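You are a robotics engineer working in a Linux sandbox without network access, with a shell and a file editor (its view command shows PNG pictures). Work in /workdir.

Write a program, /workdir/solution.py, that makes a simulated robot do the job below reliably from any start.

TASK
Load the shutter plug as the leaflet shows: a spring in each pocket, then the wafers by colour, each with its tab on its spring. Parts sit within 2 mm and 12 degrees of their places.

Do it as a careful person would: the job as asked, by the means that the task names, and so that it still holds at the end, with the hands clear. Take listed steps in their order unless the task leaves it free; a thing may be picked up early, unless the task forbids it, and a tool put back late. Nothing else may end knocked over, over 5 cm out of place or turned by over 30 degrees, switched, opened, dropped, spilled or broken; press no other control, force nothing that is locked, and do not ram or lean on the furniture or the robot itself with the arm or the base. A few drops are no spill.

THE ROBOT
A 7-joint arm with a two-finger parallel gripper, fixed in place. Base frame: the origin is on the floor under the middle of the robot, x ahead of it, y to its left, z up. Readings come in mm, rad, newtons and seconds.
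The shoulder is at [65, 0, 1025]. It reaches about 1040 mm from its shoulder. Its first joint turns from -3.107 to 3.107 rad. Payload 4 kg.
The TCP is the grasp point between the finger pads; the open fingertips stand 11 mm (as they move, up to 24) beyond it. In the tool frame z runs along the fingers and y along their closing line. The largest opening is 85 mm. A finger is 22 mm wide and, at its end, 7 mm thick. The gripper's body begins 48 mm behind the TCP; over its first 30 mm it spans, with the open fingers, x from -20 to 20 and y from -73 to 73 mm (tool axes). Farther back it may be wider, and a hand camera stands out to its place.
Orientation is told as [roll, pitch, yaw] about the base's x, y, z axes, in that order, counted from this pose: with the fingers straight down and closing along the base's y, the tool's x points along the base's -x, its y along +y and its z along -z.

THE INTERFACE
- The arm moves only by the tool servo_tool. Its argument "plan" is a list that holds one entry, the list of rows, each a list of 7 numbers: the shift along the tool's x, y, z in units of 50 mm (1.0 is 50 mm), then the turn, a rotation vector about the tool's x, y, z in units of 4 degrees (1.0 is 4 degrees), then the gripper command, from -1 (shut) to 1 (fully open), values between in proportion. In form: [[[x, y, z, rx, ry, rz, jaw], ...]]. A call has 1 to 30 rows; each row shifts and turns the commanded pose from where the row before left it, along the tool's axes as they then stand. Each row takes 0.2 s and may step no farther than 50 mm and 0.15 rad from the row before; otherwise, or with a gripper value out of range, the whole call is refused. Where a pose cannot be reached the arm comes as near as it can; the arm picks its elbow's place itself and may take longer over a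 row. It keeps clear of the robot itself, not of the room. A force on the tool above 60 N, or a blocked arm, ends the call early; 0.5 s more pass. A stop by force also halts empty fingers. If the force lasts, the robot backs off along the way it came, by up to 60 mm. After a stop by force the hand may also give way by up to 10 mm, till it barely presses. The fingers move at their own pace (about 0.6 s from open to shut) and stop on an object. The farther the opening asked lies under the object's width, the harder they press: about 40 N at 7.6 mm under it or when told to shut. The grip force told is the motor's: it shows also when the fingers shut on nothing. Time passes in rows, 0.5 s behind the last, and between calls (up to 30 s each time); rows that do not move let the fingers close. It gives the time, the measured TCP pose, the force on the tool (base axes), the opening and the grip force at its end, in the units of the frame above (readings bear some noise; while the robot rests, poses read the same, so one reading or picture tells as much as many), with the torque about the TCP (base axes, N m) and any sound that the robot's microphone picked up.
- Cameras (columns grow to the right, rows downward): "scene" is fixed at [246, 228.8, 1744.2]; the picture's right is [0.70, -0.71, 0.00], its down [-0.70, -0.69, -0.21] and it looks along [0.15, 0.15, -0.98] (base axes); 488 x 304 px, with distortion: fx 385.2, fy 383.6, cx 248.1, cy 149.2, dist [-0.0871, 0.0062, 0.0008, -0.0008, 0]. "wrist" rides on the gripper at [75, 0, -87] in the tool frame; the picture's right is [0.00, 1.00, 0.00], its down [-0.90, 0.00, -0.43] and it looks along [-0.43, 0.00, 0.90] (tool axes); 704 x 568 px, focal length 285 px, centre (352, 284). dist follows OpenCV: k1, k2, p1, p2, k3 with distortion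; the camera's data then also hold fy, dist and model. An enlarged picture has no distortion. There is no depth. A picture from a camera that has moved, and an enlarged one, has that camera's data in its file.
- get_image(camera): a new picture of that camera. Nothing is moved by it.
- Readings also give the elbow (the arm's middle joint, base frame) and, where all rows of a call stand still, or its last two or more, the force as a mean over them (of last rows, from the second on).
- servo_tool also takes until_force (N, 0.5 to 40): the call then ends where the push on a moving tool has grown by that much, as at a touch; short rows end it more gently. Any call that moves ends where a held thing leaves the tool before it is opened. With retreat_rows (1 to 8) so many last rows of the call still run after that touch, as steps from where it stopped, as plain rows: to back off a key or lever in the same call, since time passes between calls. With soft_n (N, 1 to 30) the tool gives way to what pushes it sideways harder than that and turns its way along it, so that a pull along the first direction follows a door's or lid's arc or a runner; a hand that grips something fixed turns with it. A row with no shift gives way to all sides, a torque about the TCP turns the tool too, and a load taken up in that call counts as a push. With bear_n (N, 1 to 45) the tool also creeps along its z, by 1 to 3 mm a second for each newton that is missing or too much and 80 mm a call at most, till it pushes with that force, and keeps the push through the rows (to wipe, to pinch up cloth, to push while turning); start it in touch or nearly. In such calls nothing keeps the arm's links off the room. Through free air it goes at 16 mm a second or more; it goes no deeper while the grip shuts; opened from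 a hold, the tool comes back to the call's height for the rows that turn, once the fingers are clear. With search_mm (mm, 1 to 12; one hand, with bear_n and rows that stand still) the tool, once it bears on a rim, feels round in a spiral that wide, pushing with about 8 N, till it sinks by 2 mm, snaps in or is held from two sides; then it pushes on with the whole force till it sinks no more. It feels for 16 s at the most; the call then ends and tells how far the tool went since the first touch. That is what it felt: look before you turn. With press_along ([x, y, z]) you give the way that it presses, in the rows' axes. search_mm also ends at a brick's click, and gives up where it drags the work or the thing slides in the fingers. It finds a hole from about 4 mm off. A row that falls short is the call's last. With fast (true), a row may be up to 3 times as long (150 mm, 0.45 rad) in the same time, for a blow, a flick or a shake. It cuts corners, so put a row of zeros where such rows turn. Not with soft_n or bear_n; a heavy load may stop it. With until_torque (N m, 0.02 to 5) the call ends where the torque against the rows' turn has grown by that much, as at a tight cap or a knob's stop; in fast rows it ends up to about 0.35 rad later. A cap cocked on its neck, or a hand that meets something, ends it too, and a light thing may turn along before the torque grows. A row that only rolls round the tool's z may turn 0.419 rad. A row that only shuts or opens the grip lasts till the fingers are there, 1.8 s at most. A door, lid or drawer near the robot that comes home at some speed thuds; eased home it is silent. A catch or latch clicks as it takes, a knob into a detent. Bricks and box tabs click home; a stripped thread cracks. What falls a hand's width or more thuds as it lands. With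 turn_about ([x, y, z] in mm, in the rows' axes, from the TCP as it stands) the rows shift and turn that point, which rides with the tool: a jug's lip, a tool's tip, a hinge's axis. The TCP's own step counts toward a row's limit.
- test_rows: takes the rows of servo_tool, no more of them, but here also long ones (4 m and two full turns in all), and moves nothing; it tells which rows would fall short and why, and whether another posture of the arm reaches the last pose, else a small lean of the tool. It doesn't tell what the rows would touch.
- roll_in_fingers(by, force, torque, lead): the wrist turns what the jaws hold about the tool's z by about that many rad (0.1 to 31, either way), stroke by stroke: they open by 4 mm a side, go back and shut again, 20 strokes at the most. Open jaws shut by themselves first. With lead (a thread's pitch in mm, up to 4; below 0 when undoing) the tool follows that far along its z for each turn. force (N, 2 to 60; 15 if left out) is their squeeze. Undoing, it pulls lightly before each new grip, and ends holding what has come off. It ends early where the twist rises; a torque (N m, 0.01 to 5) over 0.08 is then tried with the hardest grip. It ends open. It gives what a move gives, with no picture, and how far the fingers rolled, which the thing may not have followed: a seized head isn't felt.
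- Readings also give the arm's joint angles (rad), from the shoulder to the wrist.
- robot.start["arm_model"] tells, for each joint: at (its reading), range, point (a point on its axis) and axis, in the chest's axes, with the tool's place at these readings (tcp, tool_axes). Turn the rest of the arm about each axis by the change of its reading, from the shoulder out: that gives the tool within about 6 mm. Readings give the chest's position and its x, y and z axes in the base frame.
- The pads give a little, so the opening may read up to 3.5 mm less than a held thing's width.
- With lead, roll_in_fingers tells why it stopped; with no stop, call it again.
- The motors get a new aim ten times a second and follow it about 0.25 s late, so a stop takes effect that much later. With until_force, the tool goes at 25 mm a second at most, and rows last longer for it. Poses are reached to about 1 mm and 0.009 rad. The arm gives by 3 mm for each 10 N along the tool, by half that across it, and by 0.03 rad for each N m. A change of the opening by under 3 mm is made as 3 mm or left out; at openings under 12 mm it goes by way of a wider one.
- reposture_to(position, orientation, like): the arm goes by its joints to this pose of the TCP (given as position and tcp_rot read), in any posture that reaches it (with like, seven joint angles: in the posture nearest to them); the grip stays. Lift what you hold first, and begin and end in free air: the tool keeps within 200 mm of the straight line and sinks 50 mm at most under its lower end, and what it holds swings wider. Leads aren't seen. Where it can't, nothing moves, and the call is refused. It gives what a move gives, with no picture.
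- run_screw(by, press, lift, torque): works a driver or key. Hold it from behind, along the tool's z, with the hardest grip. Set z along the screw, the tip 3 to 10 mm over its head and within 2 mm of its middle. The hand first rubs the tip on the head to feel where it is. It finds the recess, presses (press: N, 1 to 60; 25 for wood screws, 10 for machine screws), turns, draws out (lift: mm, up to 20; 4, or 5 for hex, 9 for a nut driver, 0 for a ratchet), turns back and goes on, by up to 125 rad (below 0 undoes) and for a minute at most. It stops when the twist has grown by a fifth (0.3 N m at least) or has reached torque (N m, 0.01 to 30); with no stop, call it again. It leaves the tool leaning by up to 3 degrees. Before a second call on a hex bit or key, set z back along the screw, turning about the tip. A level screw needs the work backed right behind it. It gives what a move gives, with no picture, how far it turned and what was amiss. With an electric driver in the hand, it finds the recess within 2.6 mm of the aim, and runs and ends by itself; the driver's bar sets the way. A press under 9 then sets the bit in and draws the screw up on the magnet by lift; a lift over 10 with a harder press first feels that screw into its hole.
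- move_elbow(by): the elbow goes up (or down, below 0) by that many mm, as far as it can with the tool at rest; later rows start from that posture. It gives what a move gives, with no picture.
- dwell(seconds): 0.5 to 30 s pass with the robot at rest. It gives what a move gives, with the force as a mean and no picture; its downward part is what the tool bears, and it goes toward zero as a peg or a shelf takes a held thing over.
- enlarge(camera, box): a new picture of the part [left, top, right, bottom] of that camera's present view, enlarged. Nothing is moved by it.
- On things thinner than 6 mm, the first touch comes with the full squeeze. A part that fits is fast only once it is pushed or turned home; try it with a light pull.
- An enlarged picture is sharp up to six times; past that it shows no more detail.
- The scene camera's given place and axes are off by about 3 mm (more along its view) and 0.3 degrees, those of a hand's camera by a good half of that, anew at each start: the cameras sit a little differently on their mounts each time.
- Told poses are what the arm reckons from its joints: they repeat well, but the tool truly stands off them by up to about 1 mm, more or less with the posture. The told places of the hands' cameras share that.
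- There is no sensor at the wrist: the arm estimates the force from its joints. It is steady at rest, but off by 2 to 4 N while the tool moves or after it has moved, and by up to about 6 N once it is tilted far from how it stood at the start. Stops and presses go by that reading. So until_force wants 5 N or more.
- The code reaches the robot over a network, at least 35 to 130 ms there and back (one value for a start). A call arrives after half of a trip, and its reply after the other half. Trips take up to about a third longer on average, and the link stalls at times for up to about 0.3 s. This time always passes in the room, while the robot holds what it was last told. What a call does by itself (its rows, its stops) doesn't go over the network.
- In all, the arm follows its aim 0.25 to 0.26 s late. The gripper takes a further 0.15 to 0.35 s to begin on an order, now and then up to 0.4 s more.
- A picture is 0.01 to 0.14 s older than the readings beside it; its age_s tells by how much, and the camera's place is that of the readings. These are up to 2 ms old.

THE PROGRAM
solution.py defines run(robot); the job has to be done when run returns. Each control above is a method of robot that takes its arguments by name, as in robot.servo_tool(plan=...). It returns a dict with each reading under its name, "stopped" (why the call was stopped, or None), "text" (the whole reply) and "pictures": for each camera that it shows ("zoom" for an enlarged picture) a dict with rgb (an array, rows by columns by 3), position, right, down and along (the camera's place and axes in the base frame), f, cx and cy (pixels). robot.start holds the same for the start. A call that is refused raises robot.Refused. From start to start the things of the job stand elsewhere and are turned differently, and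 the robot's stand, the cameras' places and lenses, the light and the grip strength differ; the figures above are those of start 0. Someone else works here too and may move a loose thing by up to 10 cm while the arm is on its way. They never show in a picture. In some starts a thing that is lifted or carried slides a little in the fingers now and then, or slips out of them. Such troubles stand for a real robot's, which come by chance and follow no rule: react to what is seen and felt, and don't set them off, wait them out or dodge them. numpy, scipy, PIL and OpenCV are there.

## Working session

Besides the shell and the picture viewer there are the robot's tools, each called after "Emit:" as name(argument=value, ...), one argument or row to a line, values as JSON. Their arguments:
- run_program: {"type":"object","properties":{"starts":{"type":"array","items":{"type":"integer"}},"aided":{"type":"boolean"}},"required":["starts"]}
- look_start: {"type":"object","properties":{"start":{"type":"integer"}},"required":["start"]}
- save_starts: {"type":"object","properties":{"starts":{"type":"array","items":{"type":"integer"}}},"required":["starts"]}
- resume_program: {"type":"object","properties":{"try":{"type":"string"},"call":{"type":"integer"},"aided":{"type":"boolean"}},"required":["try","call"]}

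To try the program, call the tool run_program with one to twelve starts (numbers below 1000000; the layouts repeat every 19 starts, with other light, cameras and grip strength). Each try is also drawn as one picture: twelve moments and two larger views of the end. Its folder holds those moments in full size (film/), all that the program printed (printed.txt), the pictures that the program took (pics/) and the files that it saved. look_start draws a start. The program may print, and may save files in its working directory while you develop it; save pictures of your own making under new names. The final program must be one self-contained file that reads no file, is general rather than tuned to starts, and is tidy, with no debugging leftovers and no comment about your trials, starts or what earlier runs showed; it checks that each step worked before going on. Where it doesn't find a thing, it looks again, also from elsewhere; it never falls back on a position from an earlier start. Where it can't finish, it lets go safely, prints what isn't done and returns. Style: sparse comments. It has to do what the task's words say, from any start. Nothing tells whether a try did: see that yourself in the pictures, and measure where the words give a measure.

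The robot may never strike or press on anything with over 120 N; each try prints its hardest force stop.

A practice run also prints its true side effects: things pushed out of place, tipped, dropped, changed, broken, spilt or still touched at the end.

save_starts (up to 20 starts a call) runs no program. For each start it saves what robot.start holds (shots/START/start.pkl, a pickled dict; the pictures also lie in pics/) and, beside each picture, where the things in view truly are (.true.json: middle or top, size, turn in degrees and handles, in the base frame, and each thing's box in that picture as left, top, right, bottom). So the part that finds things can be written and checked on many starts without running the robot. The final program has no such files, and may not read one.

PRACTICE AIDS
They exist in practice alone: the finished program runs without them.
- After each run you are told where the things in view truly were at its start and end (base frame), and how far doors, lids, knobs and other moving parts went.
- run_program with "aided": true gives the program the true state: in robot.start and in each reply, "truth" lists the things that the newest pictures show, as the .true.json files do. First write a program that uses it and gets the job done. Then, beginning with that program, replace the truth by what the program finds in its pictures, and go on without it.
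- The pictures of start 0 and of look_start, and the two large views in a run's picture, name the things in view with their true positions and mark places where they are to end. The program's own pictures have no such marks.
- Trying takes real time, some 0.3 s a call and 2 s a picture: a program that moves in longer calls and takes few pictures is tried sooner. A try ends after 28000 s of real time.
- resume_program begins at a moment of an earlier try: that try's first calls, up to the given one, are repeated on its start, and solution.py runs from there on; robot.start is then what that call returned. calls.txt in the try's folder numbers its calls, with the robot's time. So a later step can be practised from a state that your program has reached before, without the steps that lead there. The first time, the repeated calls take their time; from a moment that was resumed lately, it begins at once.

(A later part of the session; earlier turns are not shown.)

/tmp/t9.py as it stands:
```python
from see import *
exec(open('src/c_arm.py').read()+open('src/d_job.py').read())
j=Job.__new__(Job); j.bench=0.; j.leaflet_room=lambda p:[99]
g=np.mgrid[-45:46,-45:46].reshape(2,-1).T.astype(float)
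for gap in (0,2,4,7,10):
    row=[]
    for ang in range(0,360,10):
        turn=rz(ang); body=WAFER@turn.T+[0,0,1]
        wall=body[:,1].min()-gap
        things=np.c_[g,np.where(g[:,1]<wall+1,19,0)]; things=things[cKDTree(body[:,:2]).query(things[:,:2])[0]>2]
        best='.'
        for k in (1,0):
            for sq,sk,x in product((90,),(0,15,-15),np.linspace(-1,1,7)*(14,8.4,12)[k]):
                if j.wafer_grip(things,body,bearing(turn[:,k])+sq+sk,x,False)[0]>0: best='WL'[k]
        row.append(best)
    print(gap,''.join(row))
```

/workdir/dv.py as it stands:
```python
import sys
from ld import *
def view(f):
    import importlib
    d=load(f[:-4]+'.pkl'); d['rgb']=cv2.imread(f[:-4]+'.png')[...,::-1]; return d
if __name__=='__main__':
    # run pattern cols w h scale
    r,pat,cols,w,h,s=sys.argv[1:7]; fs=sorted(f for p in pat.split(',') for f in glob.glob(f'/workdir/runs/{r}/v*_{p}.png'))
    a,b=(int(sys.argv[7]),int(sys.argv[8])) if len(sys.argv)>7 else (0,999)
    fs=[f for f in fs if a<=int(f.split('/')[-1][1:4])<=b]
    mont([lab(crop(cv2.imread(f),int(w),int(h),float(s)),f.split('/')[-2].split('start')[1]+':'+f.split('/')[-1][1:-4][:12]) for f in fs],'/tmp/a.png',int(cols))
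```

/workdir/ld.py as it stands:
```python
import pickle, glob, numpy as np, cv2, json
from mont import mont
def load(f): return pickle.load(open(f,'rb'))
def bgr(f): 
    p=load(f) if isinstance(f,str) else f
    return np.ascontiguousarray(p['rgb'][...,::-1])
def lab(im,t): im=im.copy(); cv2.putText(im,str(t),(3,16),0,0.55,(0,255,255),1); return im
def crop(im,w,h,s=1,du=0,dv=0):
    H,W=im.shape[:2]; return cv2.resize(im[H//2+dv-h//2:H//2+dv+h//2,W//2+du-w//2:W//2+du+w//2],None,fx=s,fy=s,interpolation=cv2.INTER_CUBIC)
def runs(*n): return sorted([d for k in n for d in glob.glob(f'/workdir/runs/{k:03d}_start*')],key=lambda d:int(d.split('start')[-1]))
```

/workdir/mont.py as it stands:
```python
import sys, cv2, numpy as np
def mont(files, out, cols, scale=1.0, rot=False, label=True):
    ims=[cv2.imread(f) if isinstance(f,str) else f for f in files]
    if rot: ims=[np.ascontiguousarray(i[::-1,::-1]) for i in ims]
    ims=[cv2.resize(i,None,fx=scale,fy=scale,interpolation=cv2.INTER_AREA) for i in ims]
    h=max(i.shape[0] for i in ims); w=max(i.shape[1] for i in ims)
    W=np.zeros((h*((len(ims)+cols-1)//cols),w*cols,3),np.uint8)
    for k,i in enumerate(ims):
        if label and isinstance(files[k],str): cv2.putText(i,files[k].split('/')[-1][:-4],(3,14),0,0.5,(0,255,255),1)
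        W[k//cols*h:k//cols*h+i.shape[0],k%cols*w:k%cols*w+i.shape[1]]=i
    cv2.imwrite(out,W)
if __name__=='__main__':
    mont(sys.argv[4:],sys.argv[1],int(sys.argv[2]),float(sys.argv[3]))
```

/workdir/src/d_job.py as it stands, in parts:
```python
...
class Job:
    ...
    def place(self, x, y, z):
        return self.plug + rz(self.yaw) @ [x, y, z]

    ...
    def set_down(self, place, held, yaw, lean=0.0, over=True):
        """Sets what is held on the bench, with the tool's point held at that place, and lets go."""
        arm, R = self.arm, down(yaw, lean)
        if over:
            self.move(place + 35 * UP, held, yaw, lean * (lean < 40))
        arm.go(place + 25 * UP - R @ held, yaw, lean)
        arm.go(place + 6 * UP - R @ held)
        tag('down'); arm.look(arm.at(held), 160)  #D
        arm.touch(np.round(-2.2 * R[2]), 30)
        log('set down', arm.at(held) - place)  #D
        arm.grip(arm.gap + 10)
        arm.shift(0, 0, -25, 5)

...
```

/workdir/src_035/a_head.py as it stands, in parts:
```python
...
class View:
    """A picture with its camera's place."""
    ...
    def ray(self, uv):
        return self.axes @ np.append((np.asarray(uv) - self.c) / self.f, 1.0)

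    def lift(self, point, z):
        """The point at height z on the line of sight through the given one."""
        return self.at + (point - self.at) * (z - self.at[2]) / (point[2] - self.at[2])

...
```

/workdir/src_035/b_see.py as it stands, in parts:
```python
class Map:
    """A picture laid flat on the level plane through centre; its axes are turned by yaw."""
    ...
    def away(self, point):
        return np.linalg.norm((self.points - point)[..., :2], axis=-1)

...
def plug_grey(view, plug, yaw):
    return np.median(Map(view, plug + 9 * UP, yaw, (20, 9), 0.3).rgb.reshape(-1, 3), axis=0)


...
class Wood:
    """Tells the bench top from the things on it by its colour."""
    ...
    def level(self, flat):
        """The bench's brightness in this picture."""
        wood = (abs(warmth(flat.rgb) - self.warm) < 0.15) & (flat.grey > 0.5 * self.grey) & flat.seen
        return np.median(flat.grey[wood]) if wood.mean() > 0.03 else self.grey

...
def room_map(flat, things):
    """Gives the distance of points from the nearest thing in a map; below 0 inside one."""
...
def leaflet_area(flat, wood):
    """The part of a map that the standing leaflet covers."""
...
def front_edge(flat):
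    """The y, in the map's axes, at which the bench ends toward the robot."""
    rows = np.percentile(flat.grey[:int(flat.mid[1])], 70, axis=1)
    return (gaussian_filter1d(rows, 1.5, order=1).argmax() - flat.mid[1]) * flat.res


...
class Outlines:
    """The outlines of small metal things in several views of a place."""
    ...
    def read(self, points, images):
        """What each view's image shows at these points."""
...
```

View /tmp/a.png

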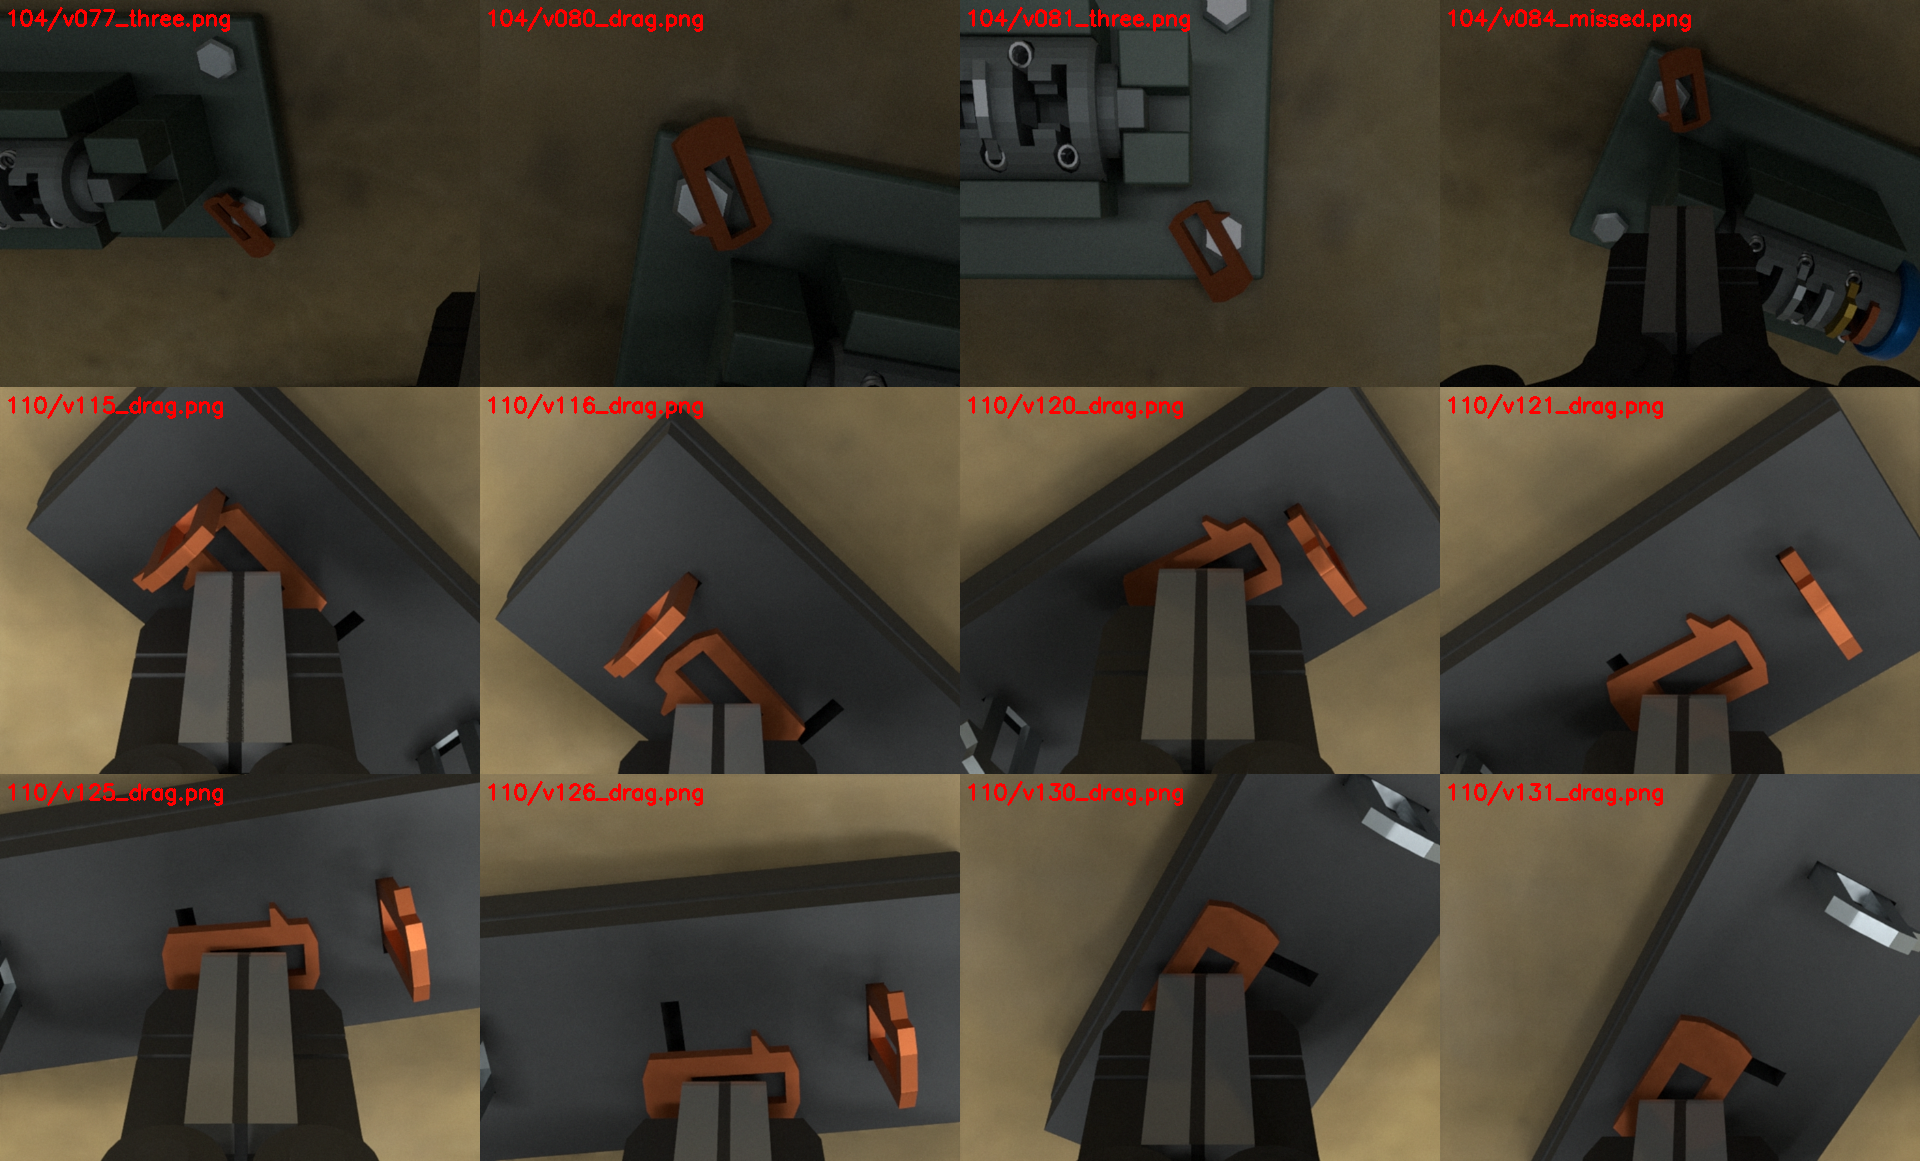

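```bash
cd /workdir && cat see.py | head -40; grep -n -E "three|^pose" runs/036_start110/log.txt | sed -n 1,12p; grep -E "^(fit|plug|front)" runs/036_start110/log.txt | head -6;  grep -E "^(fit|plug|front)" runs/036_start104/log.txt | head -6; ls runs/036_start110 | grep over | head -3
```

```text
import glob, numpy as np
exec(open('/workdir/src/a_head.py').read()+open('/workdir/src/b_see.py').read())
from ld import *
import dv
def V(f):
    d=dv.view(f); v=View(d,d['at'],d['axes']); v.d=d; return v
def mid(v,z): return v.lift(v.at+v.ray([352,284]),z)
np.set_printoptions(suppress=True,precision=2,linewidth=200,legacy='1.25')
394:      [v103_three t=825.2]
395:      [v104_three t=826.9]
396:      [v105_three t=828.7]
397:pose [ 157.97 -141.82   23.6 ] [ 0.35  0.93 -0.11] 0.8814998138751843 485 copper
432:      [v111_three t=884.2]
433:      [v112_three t=885.9]
434:      [v113_three t=887.7]
435:pose [ 174.44 -138.25   20.52] [ 0.1  -0.03 -0.99] 0.9850423718678553 3587 copper
458:      [v117_three t=927.8]
459:      [v118_three t=929.5]
460:      [v119_three t=931.3]
461:pose [ 157.68 -128.81   20.42] [ 0.04 -0.01 -1.  ] 0.9817314512858017 4236 copper
plug [458.64 353.24 773.43] -44.78358836023904 0.9571865443425076
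fit (array([459.73, 354.45, 776.2 ]), -44.90501504493988, 0.9180327868852459)
fit (array([459.83, 354.47, 776.26]), -44.95138220358827, 0.9153005464480874)
front -229.5
fit (array([458.84, 354.61, 776.11]), -44.87180595908906, 0.881619937694704)
fit (array([459.07, 354.53, 776.08]), -44.82807224100145, 0.8920634920634921)
plug [495.81 458.17 773.2 ] -45.27478403199248 0.9616519174041298
fit (array([495.64, 459.24, 775.97]), -45.37019050962517, 0.953551912568306)
fit (array([495.67, 459.61, 776.08]), -45.36868245778597, 0.9344262295081968)
front -229.5
fit (array([495.58, 459.58, 775.92]), -45.16857122970998, 0.8793650793650793)
fit (array([495.81, 459.36, 776.02]), -45.18179170385801, 0.8666666666666667)
v005_over.pkl
v005_over.png
v034_over.pkl
```

```bash
cd /workdir && cat > off.py <<'EOF'
import glob, re, os, sys, numpy as np
def log(*a): pass
def tag(*a): pass
exec(''.join(open(f'/workdir/src/{n}.py').read() for n in ('a_head','b_see','c_arm','d_job')))
from ld import *
import dv
np.set_printoptions(suppress=True,precision=2,linewidth=200,legacy='1.25')
def V(f):
    d=dv.view(f); v=View(d,d['at'],d['axes']); v.d=d; return v
def mid(v,z): return v.lift(v.at+v.ray([352,284]),z)
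def nums(l): return [float(x) for x in re.findall(r'-?\d+\.?\d*(?:e-?\d+)?',l)]
def job_of(d):
    L=open(d+'/log.txt').read().split('\n')
    j=Job.__new__(Job); j.chance=np.random.default_rng(0); j.misses=0; j.spots=[]; j.awkward=[]; j.rack=None; j.open=list(range(6))
    k=[i for i,l in enumerate(L) if l.startswith('plug ') and nums(l)[-1]>.6][0]
    n=nums(L[k]); name=re.search(r'v\d+_\w+',L[k-1]).group()
    j.neutral=plug_grey(V(f'{d}/{name}.png'),np.array(n[:3]),n[3])
    f=[nums(l) for l in L if l.startswith('fit')][:2]; f=np.mean(f,0); j.plug,j.yaw=f[:3],f[3]; j.bench=j.plug[2]-36
    v=V(sorted(glob.glob(d+'/*_over.png'))[0]); flat=Map(v,j.place(0,0,-36),j.yaw,(420,260),1.5)
    j.wood=Wood(flat.rgb[flat.away(j.place(0,-60,0))<130],j.neutral); j.leaflet_room=room_map(flat,leaflet_area(flat,j.wood)); j.front=front_edge(flat)
    j.log=L
    return j
def triples(d):
    fs=sorted(glob.glob(d+'/*_three.png'))
    return [fs[k:k+3] for k in range(0,len(fs)-2,3)]
EOF
sed -n 1,30p dv.py; cat > /tmp/t.py <<'EOF'
from off import *
rows=[]
for d,ks in (('runs/036_start110',(1,2,22,28)),('runs/036_start104',(0,5))):
    j=job_of(d); T=triples(d)
    for k in ks:
        views=[V(f) for f in T[k]]; near=mid(views[0],j.bench+15)
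        seen=Outlines(views,near,j.bench,j.wood)
        ims=[]
        for fl,m in zip(seen.flats,seen.masks):
            ims.append(cv2.resize(np.clip(fl.rgb[::-1,:,::-1]*1.3,0,255).astype(np.uint8),(300,300))); ims.append(cv2.resize(cv2.cvtColor((m[::-1]*255).astype(np.uint8),cv2.COLOR_GRAY2BGR),(300,300)))
        rows.append(np.hstack(ims)); print(T[k][0],len(seen.solid),j.wood.level(seen.flats[0]),j.wood.grey)
cv2.imwrite('/tmp/a.png',np.vstack(rows))
EOF
PYTHONPATH=. python3 /tmp/t.py
```

```text
import sys
from ld import *
def view(f):
    import importlib
    d=load(f[:-4]+'.pkl'); d['rgb']=cv2.imread(f[:-4]+'.png')[...,::-1]; return d
if __name__=='__main__':
    # run pattern cols w h scale
    r,pat,cols,w,h,s=sys.argv[1:7]; fs=sorted(f for p in pat.split(',') for f in glob.glob(f'/workdir/runs/{r}/v*_{p}.png'))
    a,b=(int(sys.argv[7]),int(sys.argv[8])) if len(sys.argv)>7 else (0,999)
    fs=[f for f in fs if a<=int(f.split('/')[-1][1:4])<=b]
    mont([lab(crop(cv2.imread(f),int(w),int(h),float(s)),f.split('/')[-2].split('start')[1]+':'+f.split('/')[-1][1:-4][:12]) for f in fs],'/tmp/a.png',int(cols))Traceback (most recent call last):
  File "/tmp/t.py", line 1, in <module>
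    from off import *
  File "/workdir/off.py", line 4, in <module>
    exec(''.join(open(f'/workdir/src/{n}.py').read() for n in ('a_head','b_see','c_arm','d_job')))
    ~~~~^^^^^^^^^^^^^^^^^^^^^^^^^^^^^^^^^^^^^^^^^^^^^^^^^^^^^^^^^^^^^^^^^^^^^^^^^^^^^^^^^^^^^^^^^^
  File "<string>", line 4, in <module>
ModuleNotFoundError: No module named 'cv2'
```

View /tmp/a.png

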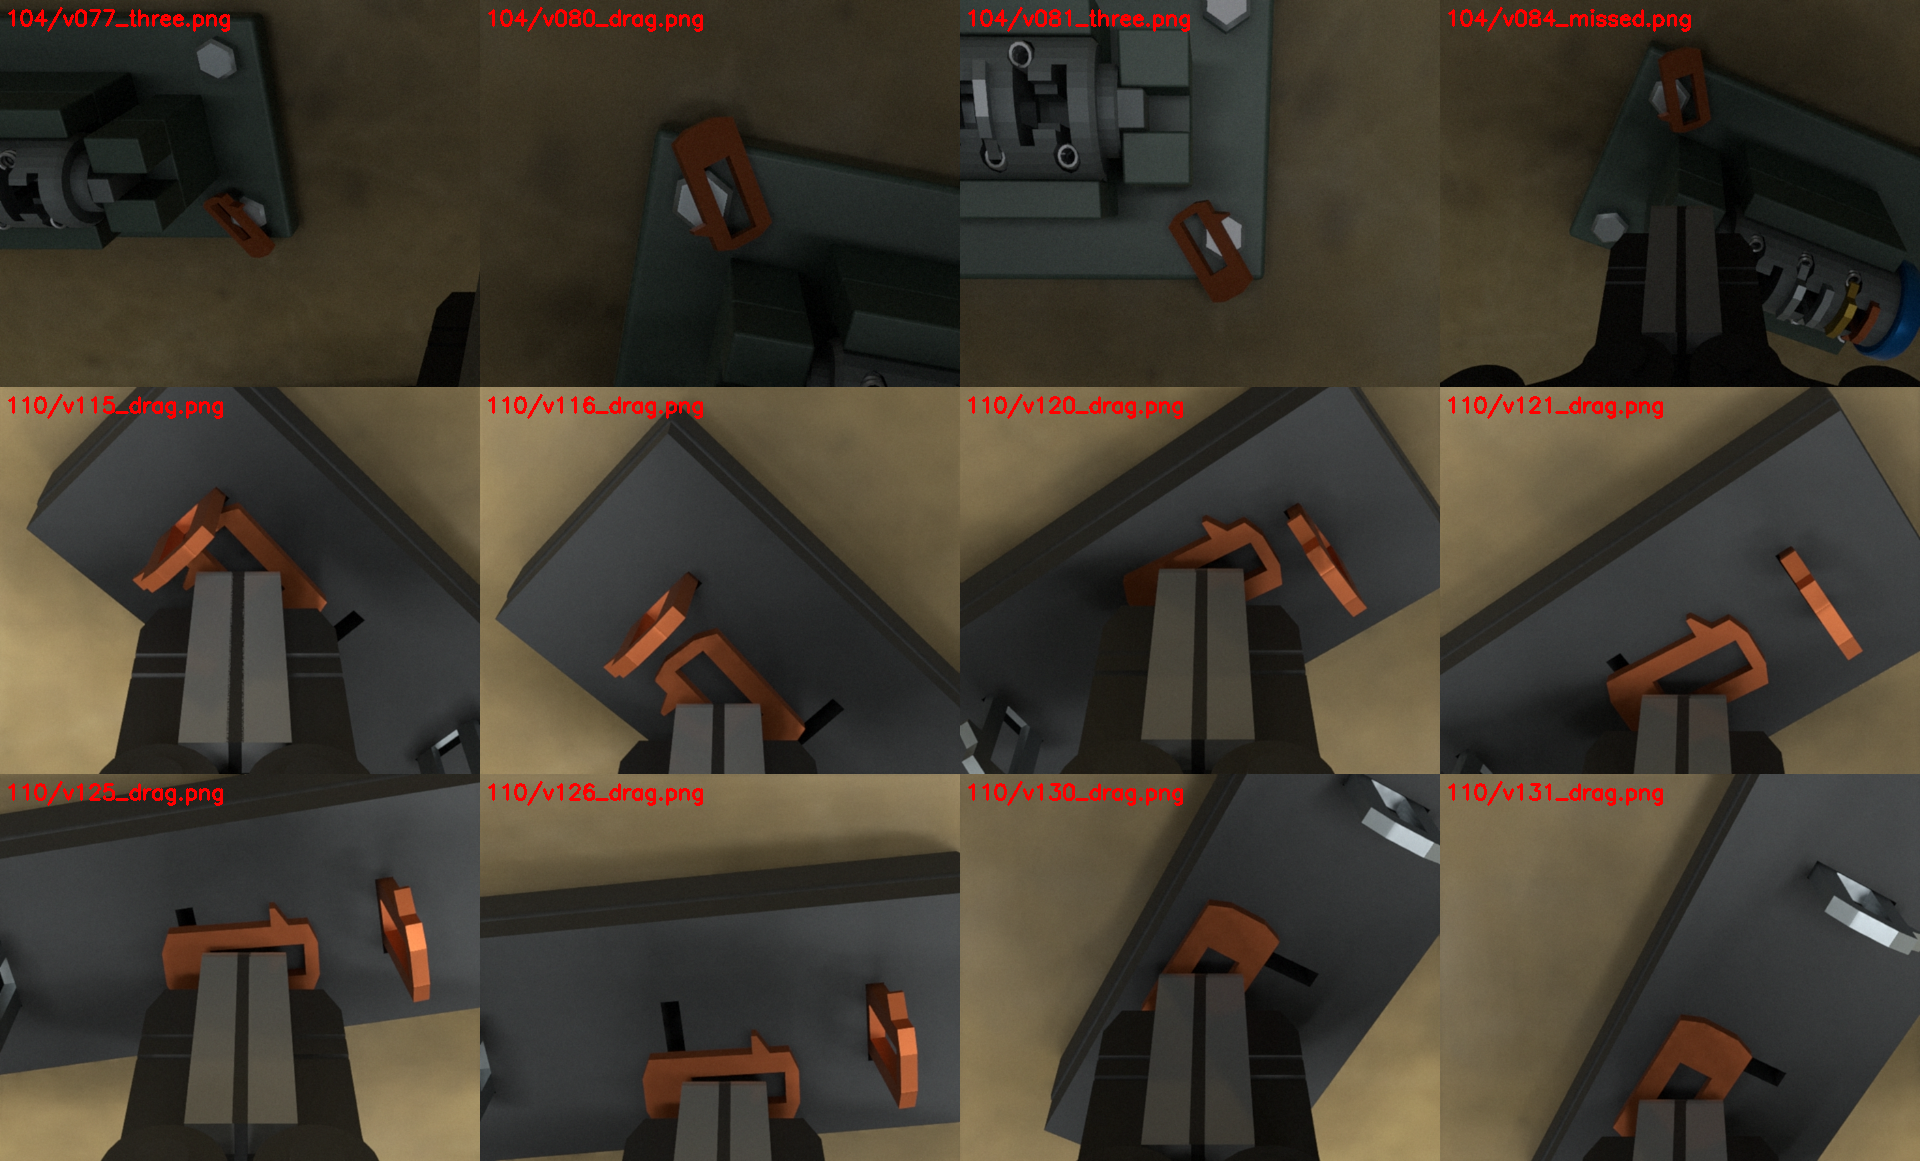

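```bash
cd /workdir && cp /tmp/t.py t9.py && python3 t9.py
```

```text
runs/036_start110/v111_three.png 4319 136.69159 133.02864
runs/036_start110/v117_three.png 4824 124.27279 133.02864
runs/036_start110/v225_three.png 4285 120.278 133.02864
runs/036_start110/v257_three.png 1503 119.250084 133.02864
runs/036_start104/v065_three.png 1629 52.254864 56.317707
runs/036_start104/v093_three.png 1638 54.87393 56.317707
```

View /tmp/a.png

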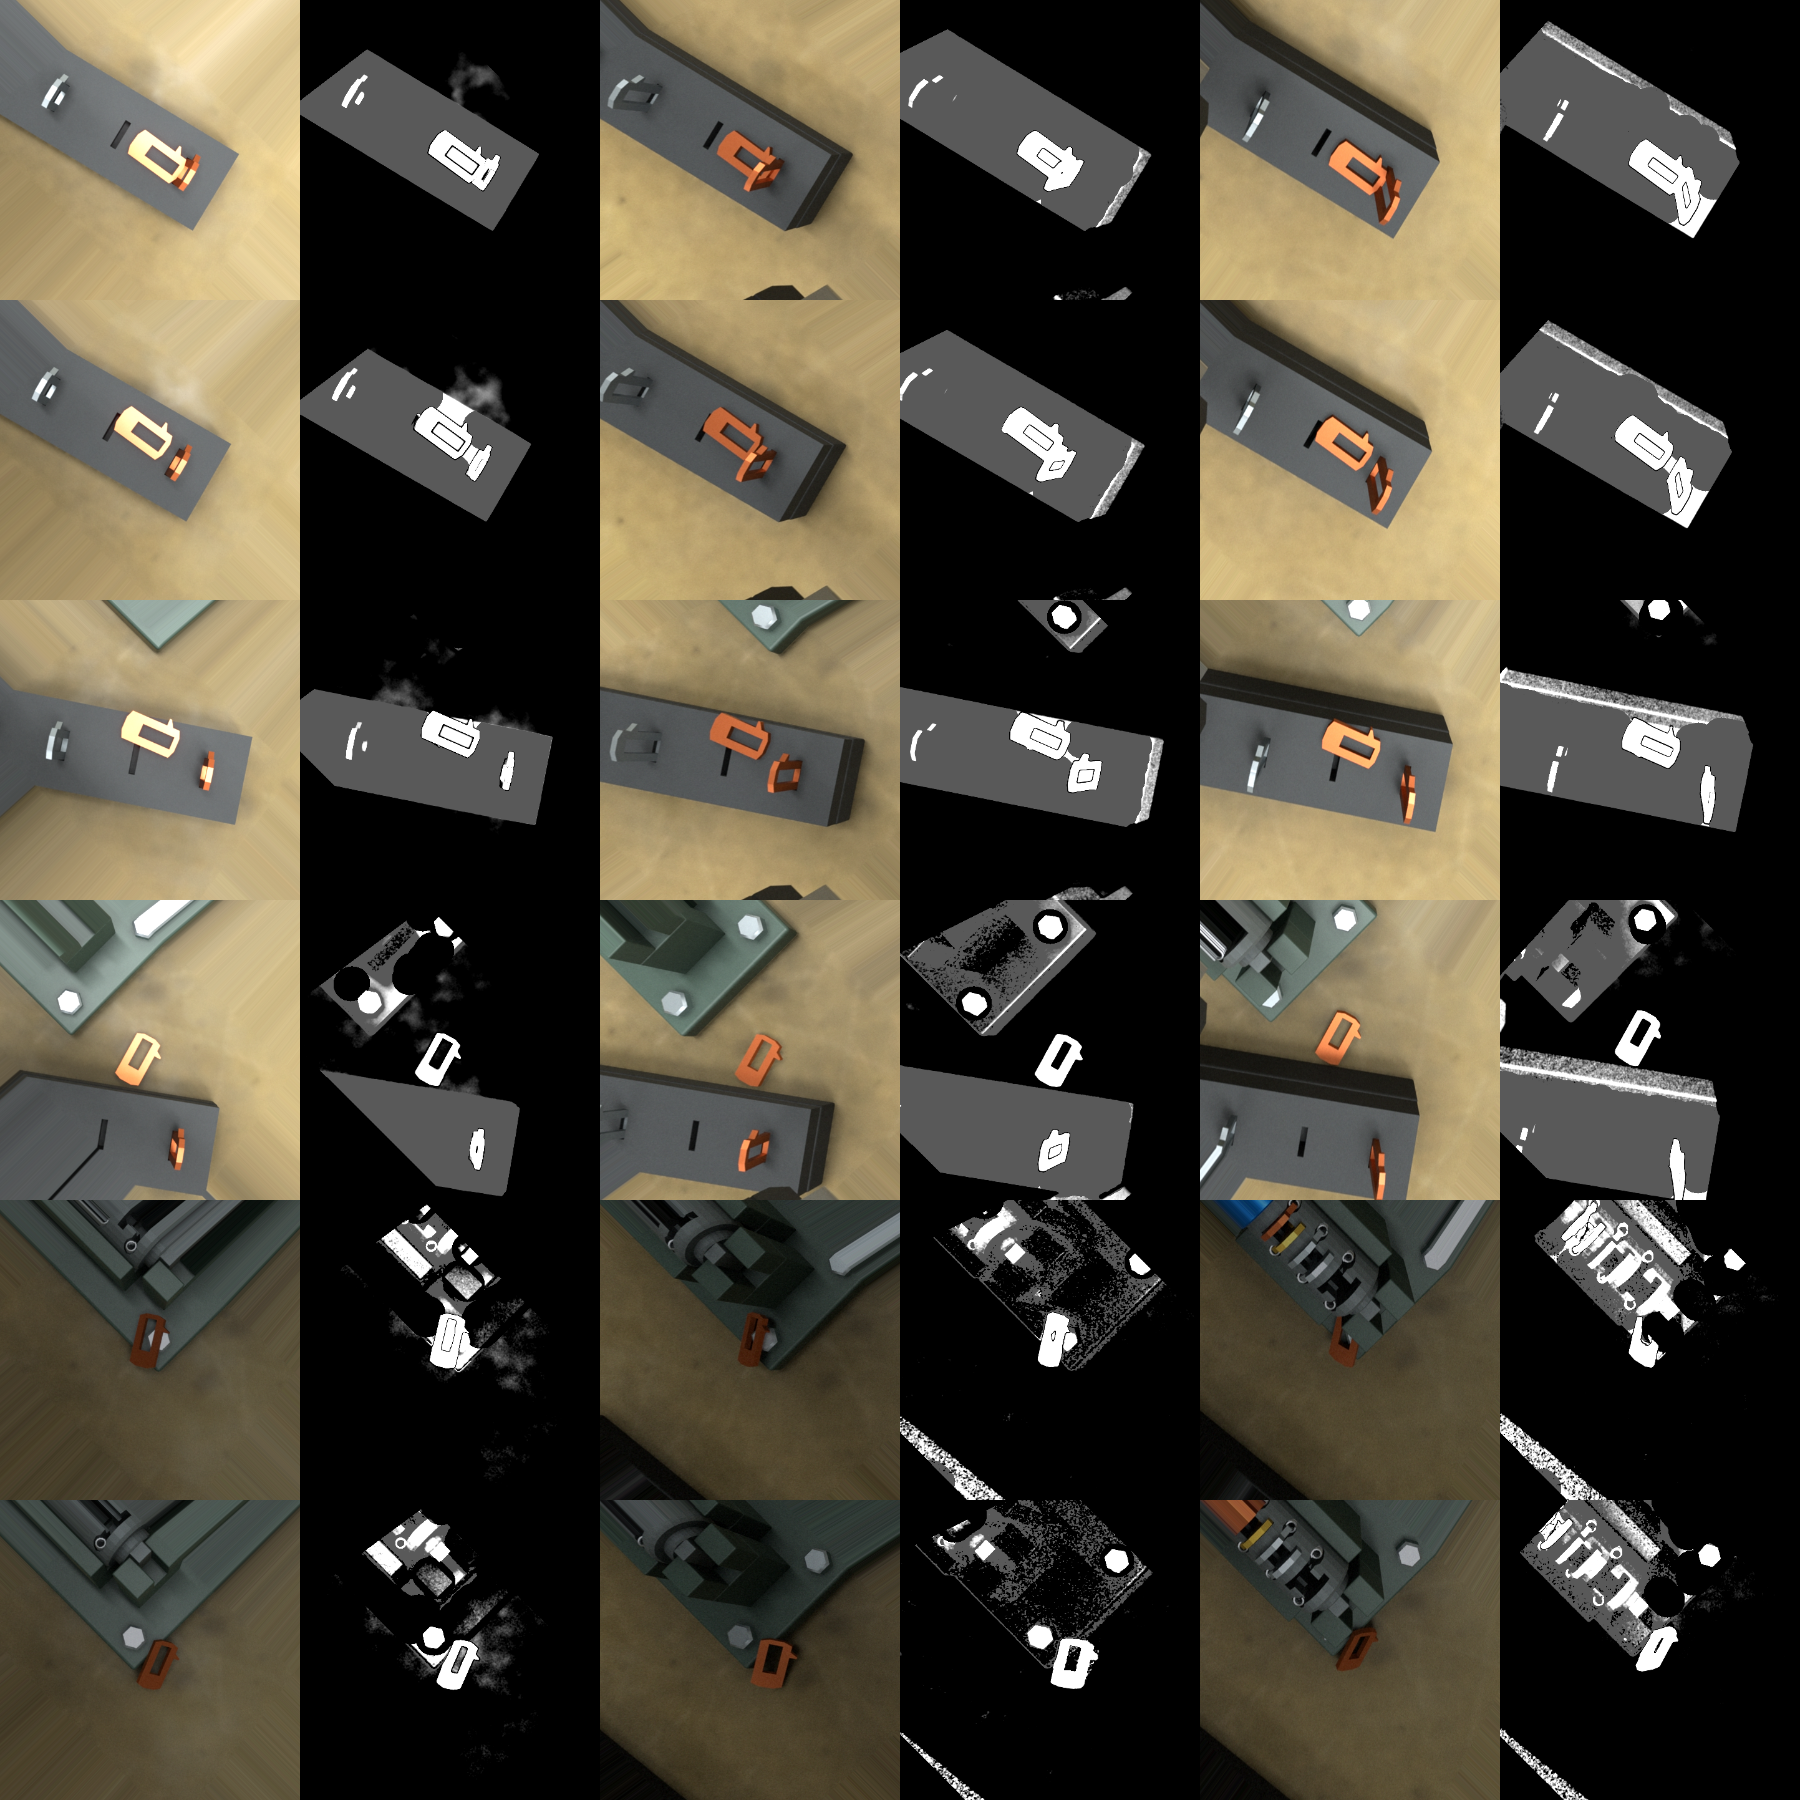

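```bash
cd /workdir && for f in runs/0{1[0-9],2[0-9],3[0-6]}_start*/log.txt; do awk -v F=$f '/^held|^flat held|^regrip|^corner held/{k=$0} /^ +\[v/{t=$0} /STOP.*held thing/{ if ($2!=last) {split(F,a,"/"); printf "%s | %s | t=%s row %s at %s %s %s gap %s\n", a[2], substr(k,1,34), $2, $6, $(NF-3),$(NF-2),$(NF-1),$NF}; last=$2}' $f; done | grep -E "\| held" | cut -c1-150
```

```text
020_start10 | held [ 6.08  0.   40.95] 2.0 | t=366.4 row 26: at [485.7, 389.4, 871.1] gap 0.0
020_start10 | held [ 5.84 -0.   41.25] 2.0 | t=428.9 row 5: at [630.7, 250.2, 809.6] gap 0.0
020_start10 | held [ 5.82 -0.   40.26] 2.0 | t=445.9 row 5: at [650.6, 230.7, 806.8] gap 0.0
020_start10 | held [ 5.95 -0.   40.71] 2.0 | t=504.2 row 8: at [487.8, 386.0, 839.4] gap 0.0
024_start10 | held [ 7.43  0.   29.74] 4.0 | t=234.1 row 3: at [368.3, 349.0, 841.7] gap 0.0
024_start2 | held [ 6.84  0.   29.92] 4.0 | t=257.9 row 1: at [337.0, 514.3, 805.1] gap 0.0
026_start10 | held [ 7.3   0.   30.65] 4.0 | t=194.8 row 5: at [307.8, 464.9, 841.8] gap 0.0
027_start1 | held [ 7.37  0.   30.5 ] 4.1 | t=371.9 row 12: at [295.1, 427.6, 1041.3] gap 0.0
028_start1 | held [ 7.82 -0.   30.08] 4.1 | t=217.3 row 1: at [341.3, 438.4, 792.5] gap 0.0
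028_start10 | held [ 7.5   0.   30.94] 4.0 | t=263.9 row 4: at [322.2, 396.7, 841.1] gap 0.0
028_start13 | held [ 7.65  0.   29.81] 4.1 | t=174.6 row 7: at [320.1, 427.0, 839.6] gap 0.0
028_start15 | held [ 3.92 -0.   34.11] 2.0 | t=332.8 row 5: at [467.5, 139.4, 801.3] gap 0.0
028_start17 | held [ 4.2  -0.   33.84] 1.9 | t=324.3 row 4: at [694.7, 281.3, 870.8] gap 0.0
028_start3 | held [ 7.35 -0.   30.44] 4.0 | t=176.4 row 3: at [361.9, 556.8, 786.3] gap 0.0
029_start16 | held [ 3.67  0.   33.25] 1.9 | t=150.9 row 18: at [437.6, 369.0, 840.2] gap 0.0
029_start4 | held [ 4.68  0.   34.45] 2.0 | t=76.2 row 1: at [394.0, 247.4, 805.9] gap 0.0
032_start1 | held [ 4.16 -0.   36.35] 1.9 | t=911.9 row 1: at [251.0, 380.2, 797.2] gap 0.0
032_start1 | held [ 3.94 -0.   37.01] 1.9 | t=1142.8 row 4: at [220.7, 404.6, 840.3] gap 0.0
032_start14 | held [ 4.45  0.   36.99] 1.9 | t=1699.1 row 5: at [435.1, 304.6, 765.5] gap 16.4
032_start9 | held [ 3.59 -0.   36.33] 2.0 | t=39.1 row 5: at [521.0, 282.2, 804.2] gap 0.0
032_start9 | held [ 3.77 -0.   36.32] 2.0 | t=105.3 row 4: at [513.6, 312.8, 840.7] gap 0.0
032_start9 | held [ 3.97 -0.   36.43] 2.0 | t=266.2 row 4: at [439.7, 360.5, 870.6] gap 0.0
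032_start9 | held [ 4.19  0.   36.93] 2.0 | t=581.7 row 10: at [374.7, 386.7, 841.5] gap 0.0
035_start9 | held [ 4.03 -0.   37.28] 2.0 | t=205.5 row 23: at [390.5, 400.9, 1031.6] gap 0.0
036_start101 | held [ 4.36  0.   37.28] 2.0 | t=429.6 row 5: at [531.0, 205.2, 803.9] gap 0.0
036_start103 | held [ 8.77 -0.   30.82] 4.1 | t=154.2 row 12: at [430.3, 451.2, 840.9] gap 0.0
036_start104 | held [ 3.99  0.   37.86] 2.1 | t=546.8 row 9: at [500.1, 449.2, 838.8] gap 0.0
036_start110 | held [ 7.41 -0.   30.14] 4.1 | t=46.9 row 3: at [342.5, 489.3, 839.8] gap 0.0
036_start110 | held [ 7.77 -0.   31.15] 4.1 | t=241.6 row 11: at [452.6, 348.1, 839.1] gap 0.0
036_start110 | held [ 3.46  0.   37.52] 2.0 | t=808.1 row 1: at [467.7, 139.3, 805.3] gap 0.0
```

```bash
cd /workdir && cat > t9.py <<'EOF'
from off import *
out=[]
for d in sorted(glob.glob('runs/035_*'))+['runs/036_start104','runs/036_start110']:
    L=open(d+'/log.txt').read().split('\n'); reg=None
    for i,l in enumerate(L):
        if l.startswith('regrip'): reg=l
        if 'MISSED' in l: reg=None
        m=re.search(r'v\d+_down',l)
        if m and reg:
            p=[x for x in L[i:] if x.startswith('pose')]
            sd=[x for x in L[i:] if x.startswith('set down')][0]
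            if p:
                n=nums(p[0]); out.append((f'{d}/{m.group()}.png', abs(n[4])>.9, reg, sd, n[:6]))
            reg=None
ims=[]
for f,ok,reg,sd,n in out:
    print(f[5:],ok,reg,sd,n)
    im=cv2.imread(f); im=(255*(im/255.)**0.7).astype(np.uint8)[84:384,232:472]; im=cv2.resize(im,None,fx=1.1,fy=1.1); cv2.putText(im,f[14:-9]+(' OK' if ok else ' fell'),(3,18),0,0.6,(0,0,255),2); ims.append(im)
pickle.dump(out,open('/tmp/downs.pkl','wb'))
mont(ims,'/tmp/a.png',7)
EOF
python3 t9.py
```

```text
035_start11/v037_down.png False regrip [-0.44  0.67 -0.16] 14.1 set down [ 0.61 -0.22 -0.05] [-67.73, -125.98, 1.05, 0.07, -0.02, -1.0]
035_start11/v045_down.png False regrip [-1.29 -0.05 -0.71] 14.1 set down [ 0.58 -0.38 -0.88] [-66.58, -126.03, 1.36, 0.05, -0.04, -1.0]
035_start11/v053_down.png False regrip [-1.05  0.28 -0.67] 14.1 set down [ 0.46 -0.78 -1.2 ] [-90.98, -126.73, 0.96, 0.05, -0.02, 1.0]
035_start11/v061_down.png True regrip [-1.    1.02 -0.58] 14.1 set down [ 0.44 -0.05 -0.11] [-79.65, -121.24, 10.81, 0.0, 1.0, 0.02]
035_start11/v081_down.png True regrip [-1.    0.9  -0.68] 14.1 set down [ 0.48 -0.5  -0.66] [0.78, -126.1, 11.23, 0.01, 1.0, 0.02]
035_start11/v096_down.png True regrip [-2.47 -0.08 -1.25] 14.1 set down [ 1.2  -0.68 -1.49] [-79.02, -125.36, 11.0, 0.01, 1.0, 0.02]
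035_start14/v020_down.png True regrip [-0.82 -0.58  0.01] 13.9 set down [ 1.23 -0.77 -1.1 ] [-58.69, -170.64, 11.36, 0.04, 1.0, -0.02]
035_start14/v040_down.png False regrip [-0.93 -0.27 -0.02] 13.9 set down [ 0.34 -0.08  1.01] [-47.71, -107.28, 1.38, -0.07, -0.01, 1.0]
035_start14/v053_down.png False regrip [-1.64 -0.31 -0.32] 13.9 set down [ 0.43 -0.25  1.22] [-71.84, -106.18, 1.99, -0.07, -0.02, -1.0]
035_start14/v068_down.png False regrip [-2.49 -0.43 -0.82] 13.9 set down [ 0.32 -0.29 -0.5 ] [-47.47, -171.04, 1.36, 0.07, -0.05, -1.0]
035_start14/v081_down.png True regrip [-2.09  0.08 -0.69] 13.9 set down [ 0.42 -0.93  1.07] [-58.7, -171.8, 11.66, 0.04, 1.0, -0.02]
035_start14/v103_down.png True regrip [-1.83  0.34 -0.69] 13.9 set down [-0.19 -0.28  1.37] [-59.17, -166.93, 11.58, -0.01, 1.0, 0.02]
035_start5/v020_down.png False regrip [-1.8   0.58 -0.63] 14.0 set down [ 1.03 -0.08  0.2 ] [-43.49, -106.46, 1.58, -0.08, -0.02, 1.0]
035_start5/v028_down.png True regrip [-0.55  0.3  -0.19] 14.0 set down [ 0.76 -0.06  0.68] [-58.91, -106.2, 11.02, -0.0, 1.0, 0.02]
035_start5/v053_down.png True regrip [-2.15  0.6  -0.83] 14.0 set down [0.52 0.14 0.06] [1.29, -151.73, 11.29, 0.0, 1.0, 0.02]
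035_start5/v068_down.png False regrip [-0.51  0.35  0.2 ] 14.0 set down [ 0.75  0.26 -0.67] [12.98, -165.7, 1.34, -0.06, -0.01, 1.0]
035_start5/v076_down.png False regrip [-1.57  0.29 -0.6 ] 14.0 set down [-0.39  0.08 -0.13] [11.88, -172.12, 1.13, 0.08, -0.02, -1.0]
035_start5/v084_down.png False regrip [-1.47  0.21 -0.71] 14.0 set down [-0.27  0.39  0.18] [12.24, -166.59, 1.22, -0.09, -0.01, 1.0]
035_start5/v092_down.png True regrip [-0.95  0.65 -0.41] 14.0 set down [-0.13  0.11 -0.52] [-0.13, -170.76, 10.95, 0.02, 1.0, -0.02]
035_start9/v020_down.png True regrip [-0.14 -0.3  -0.14] 14.0 set down [ 0.35 -0.23 -0.28] [-118.97, -169.46, 10.61, 0.04, 1.0, 0.02]
035_start9/v062_down.png False regrip [-0.92  0.03 -0.34] 14.0 set down [ 1.22 -0.35 -0.84] [-26.67, -165.13, 1.16, -0.07, -0.01, 1.0]
035_start9/v070_down.png True regrip [-0.66 -0.6  -0.17] 14.0 set down [ 0.3  -0.1   0.41] [-39.62, -164.72, 11.35, -0.0, 1.0, -0.02]
035_start9/v085_down.png False regrip [-0.71  0.16 -0.26] 14.0 set down [ 0.88 -0.39  0.01] [-106.88, -124.04, 1.54, 0.07, -0.01, -1.0]
035_start9/v100_down.png False regrip [-2.15  0.78 -0.85] 14.0 set down [ 0.3   1.06 -0.62] [111.29, -179.49, 1.14, -0.05, -0.02, 1.0]
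035_start9/v108_down.png True regrip [-0.12  0.31 -0.06] 14.0 set down [-0.13  0.42  0.95] [99.35, -184.57, 10.82, 0.04, 1.0, 0.02]
036_start104/v129_down.png True regrip [-2.36  0.51 -1.04] 14.1 set down [0.26 0.18 0.62] [-39.31, -145.99, 11.91, 0.04, 1.0, -0.06]
036_start110/v275_down.png False regrip [-0.43  0.71  0.13] 13.9 set down [ 0.51 -0.5   0.43] [-91.78, -101.12, 1.66, -0.07, 0.01, -1.0]
036_start110/v335_down.png True regrip [-1.37  0.25 -0.55] 13.9 set down [-0.24  0.04 -0.34] [99.84, -146.71, 10.98, 0.03, 1.0, -0.03]
```

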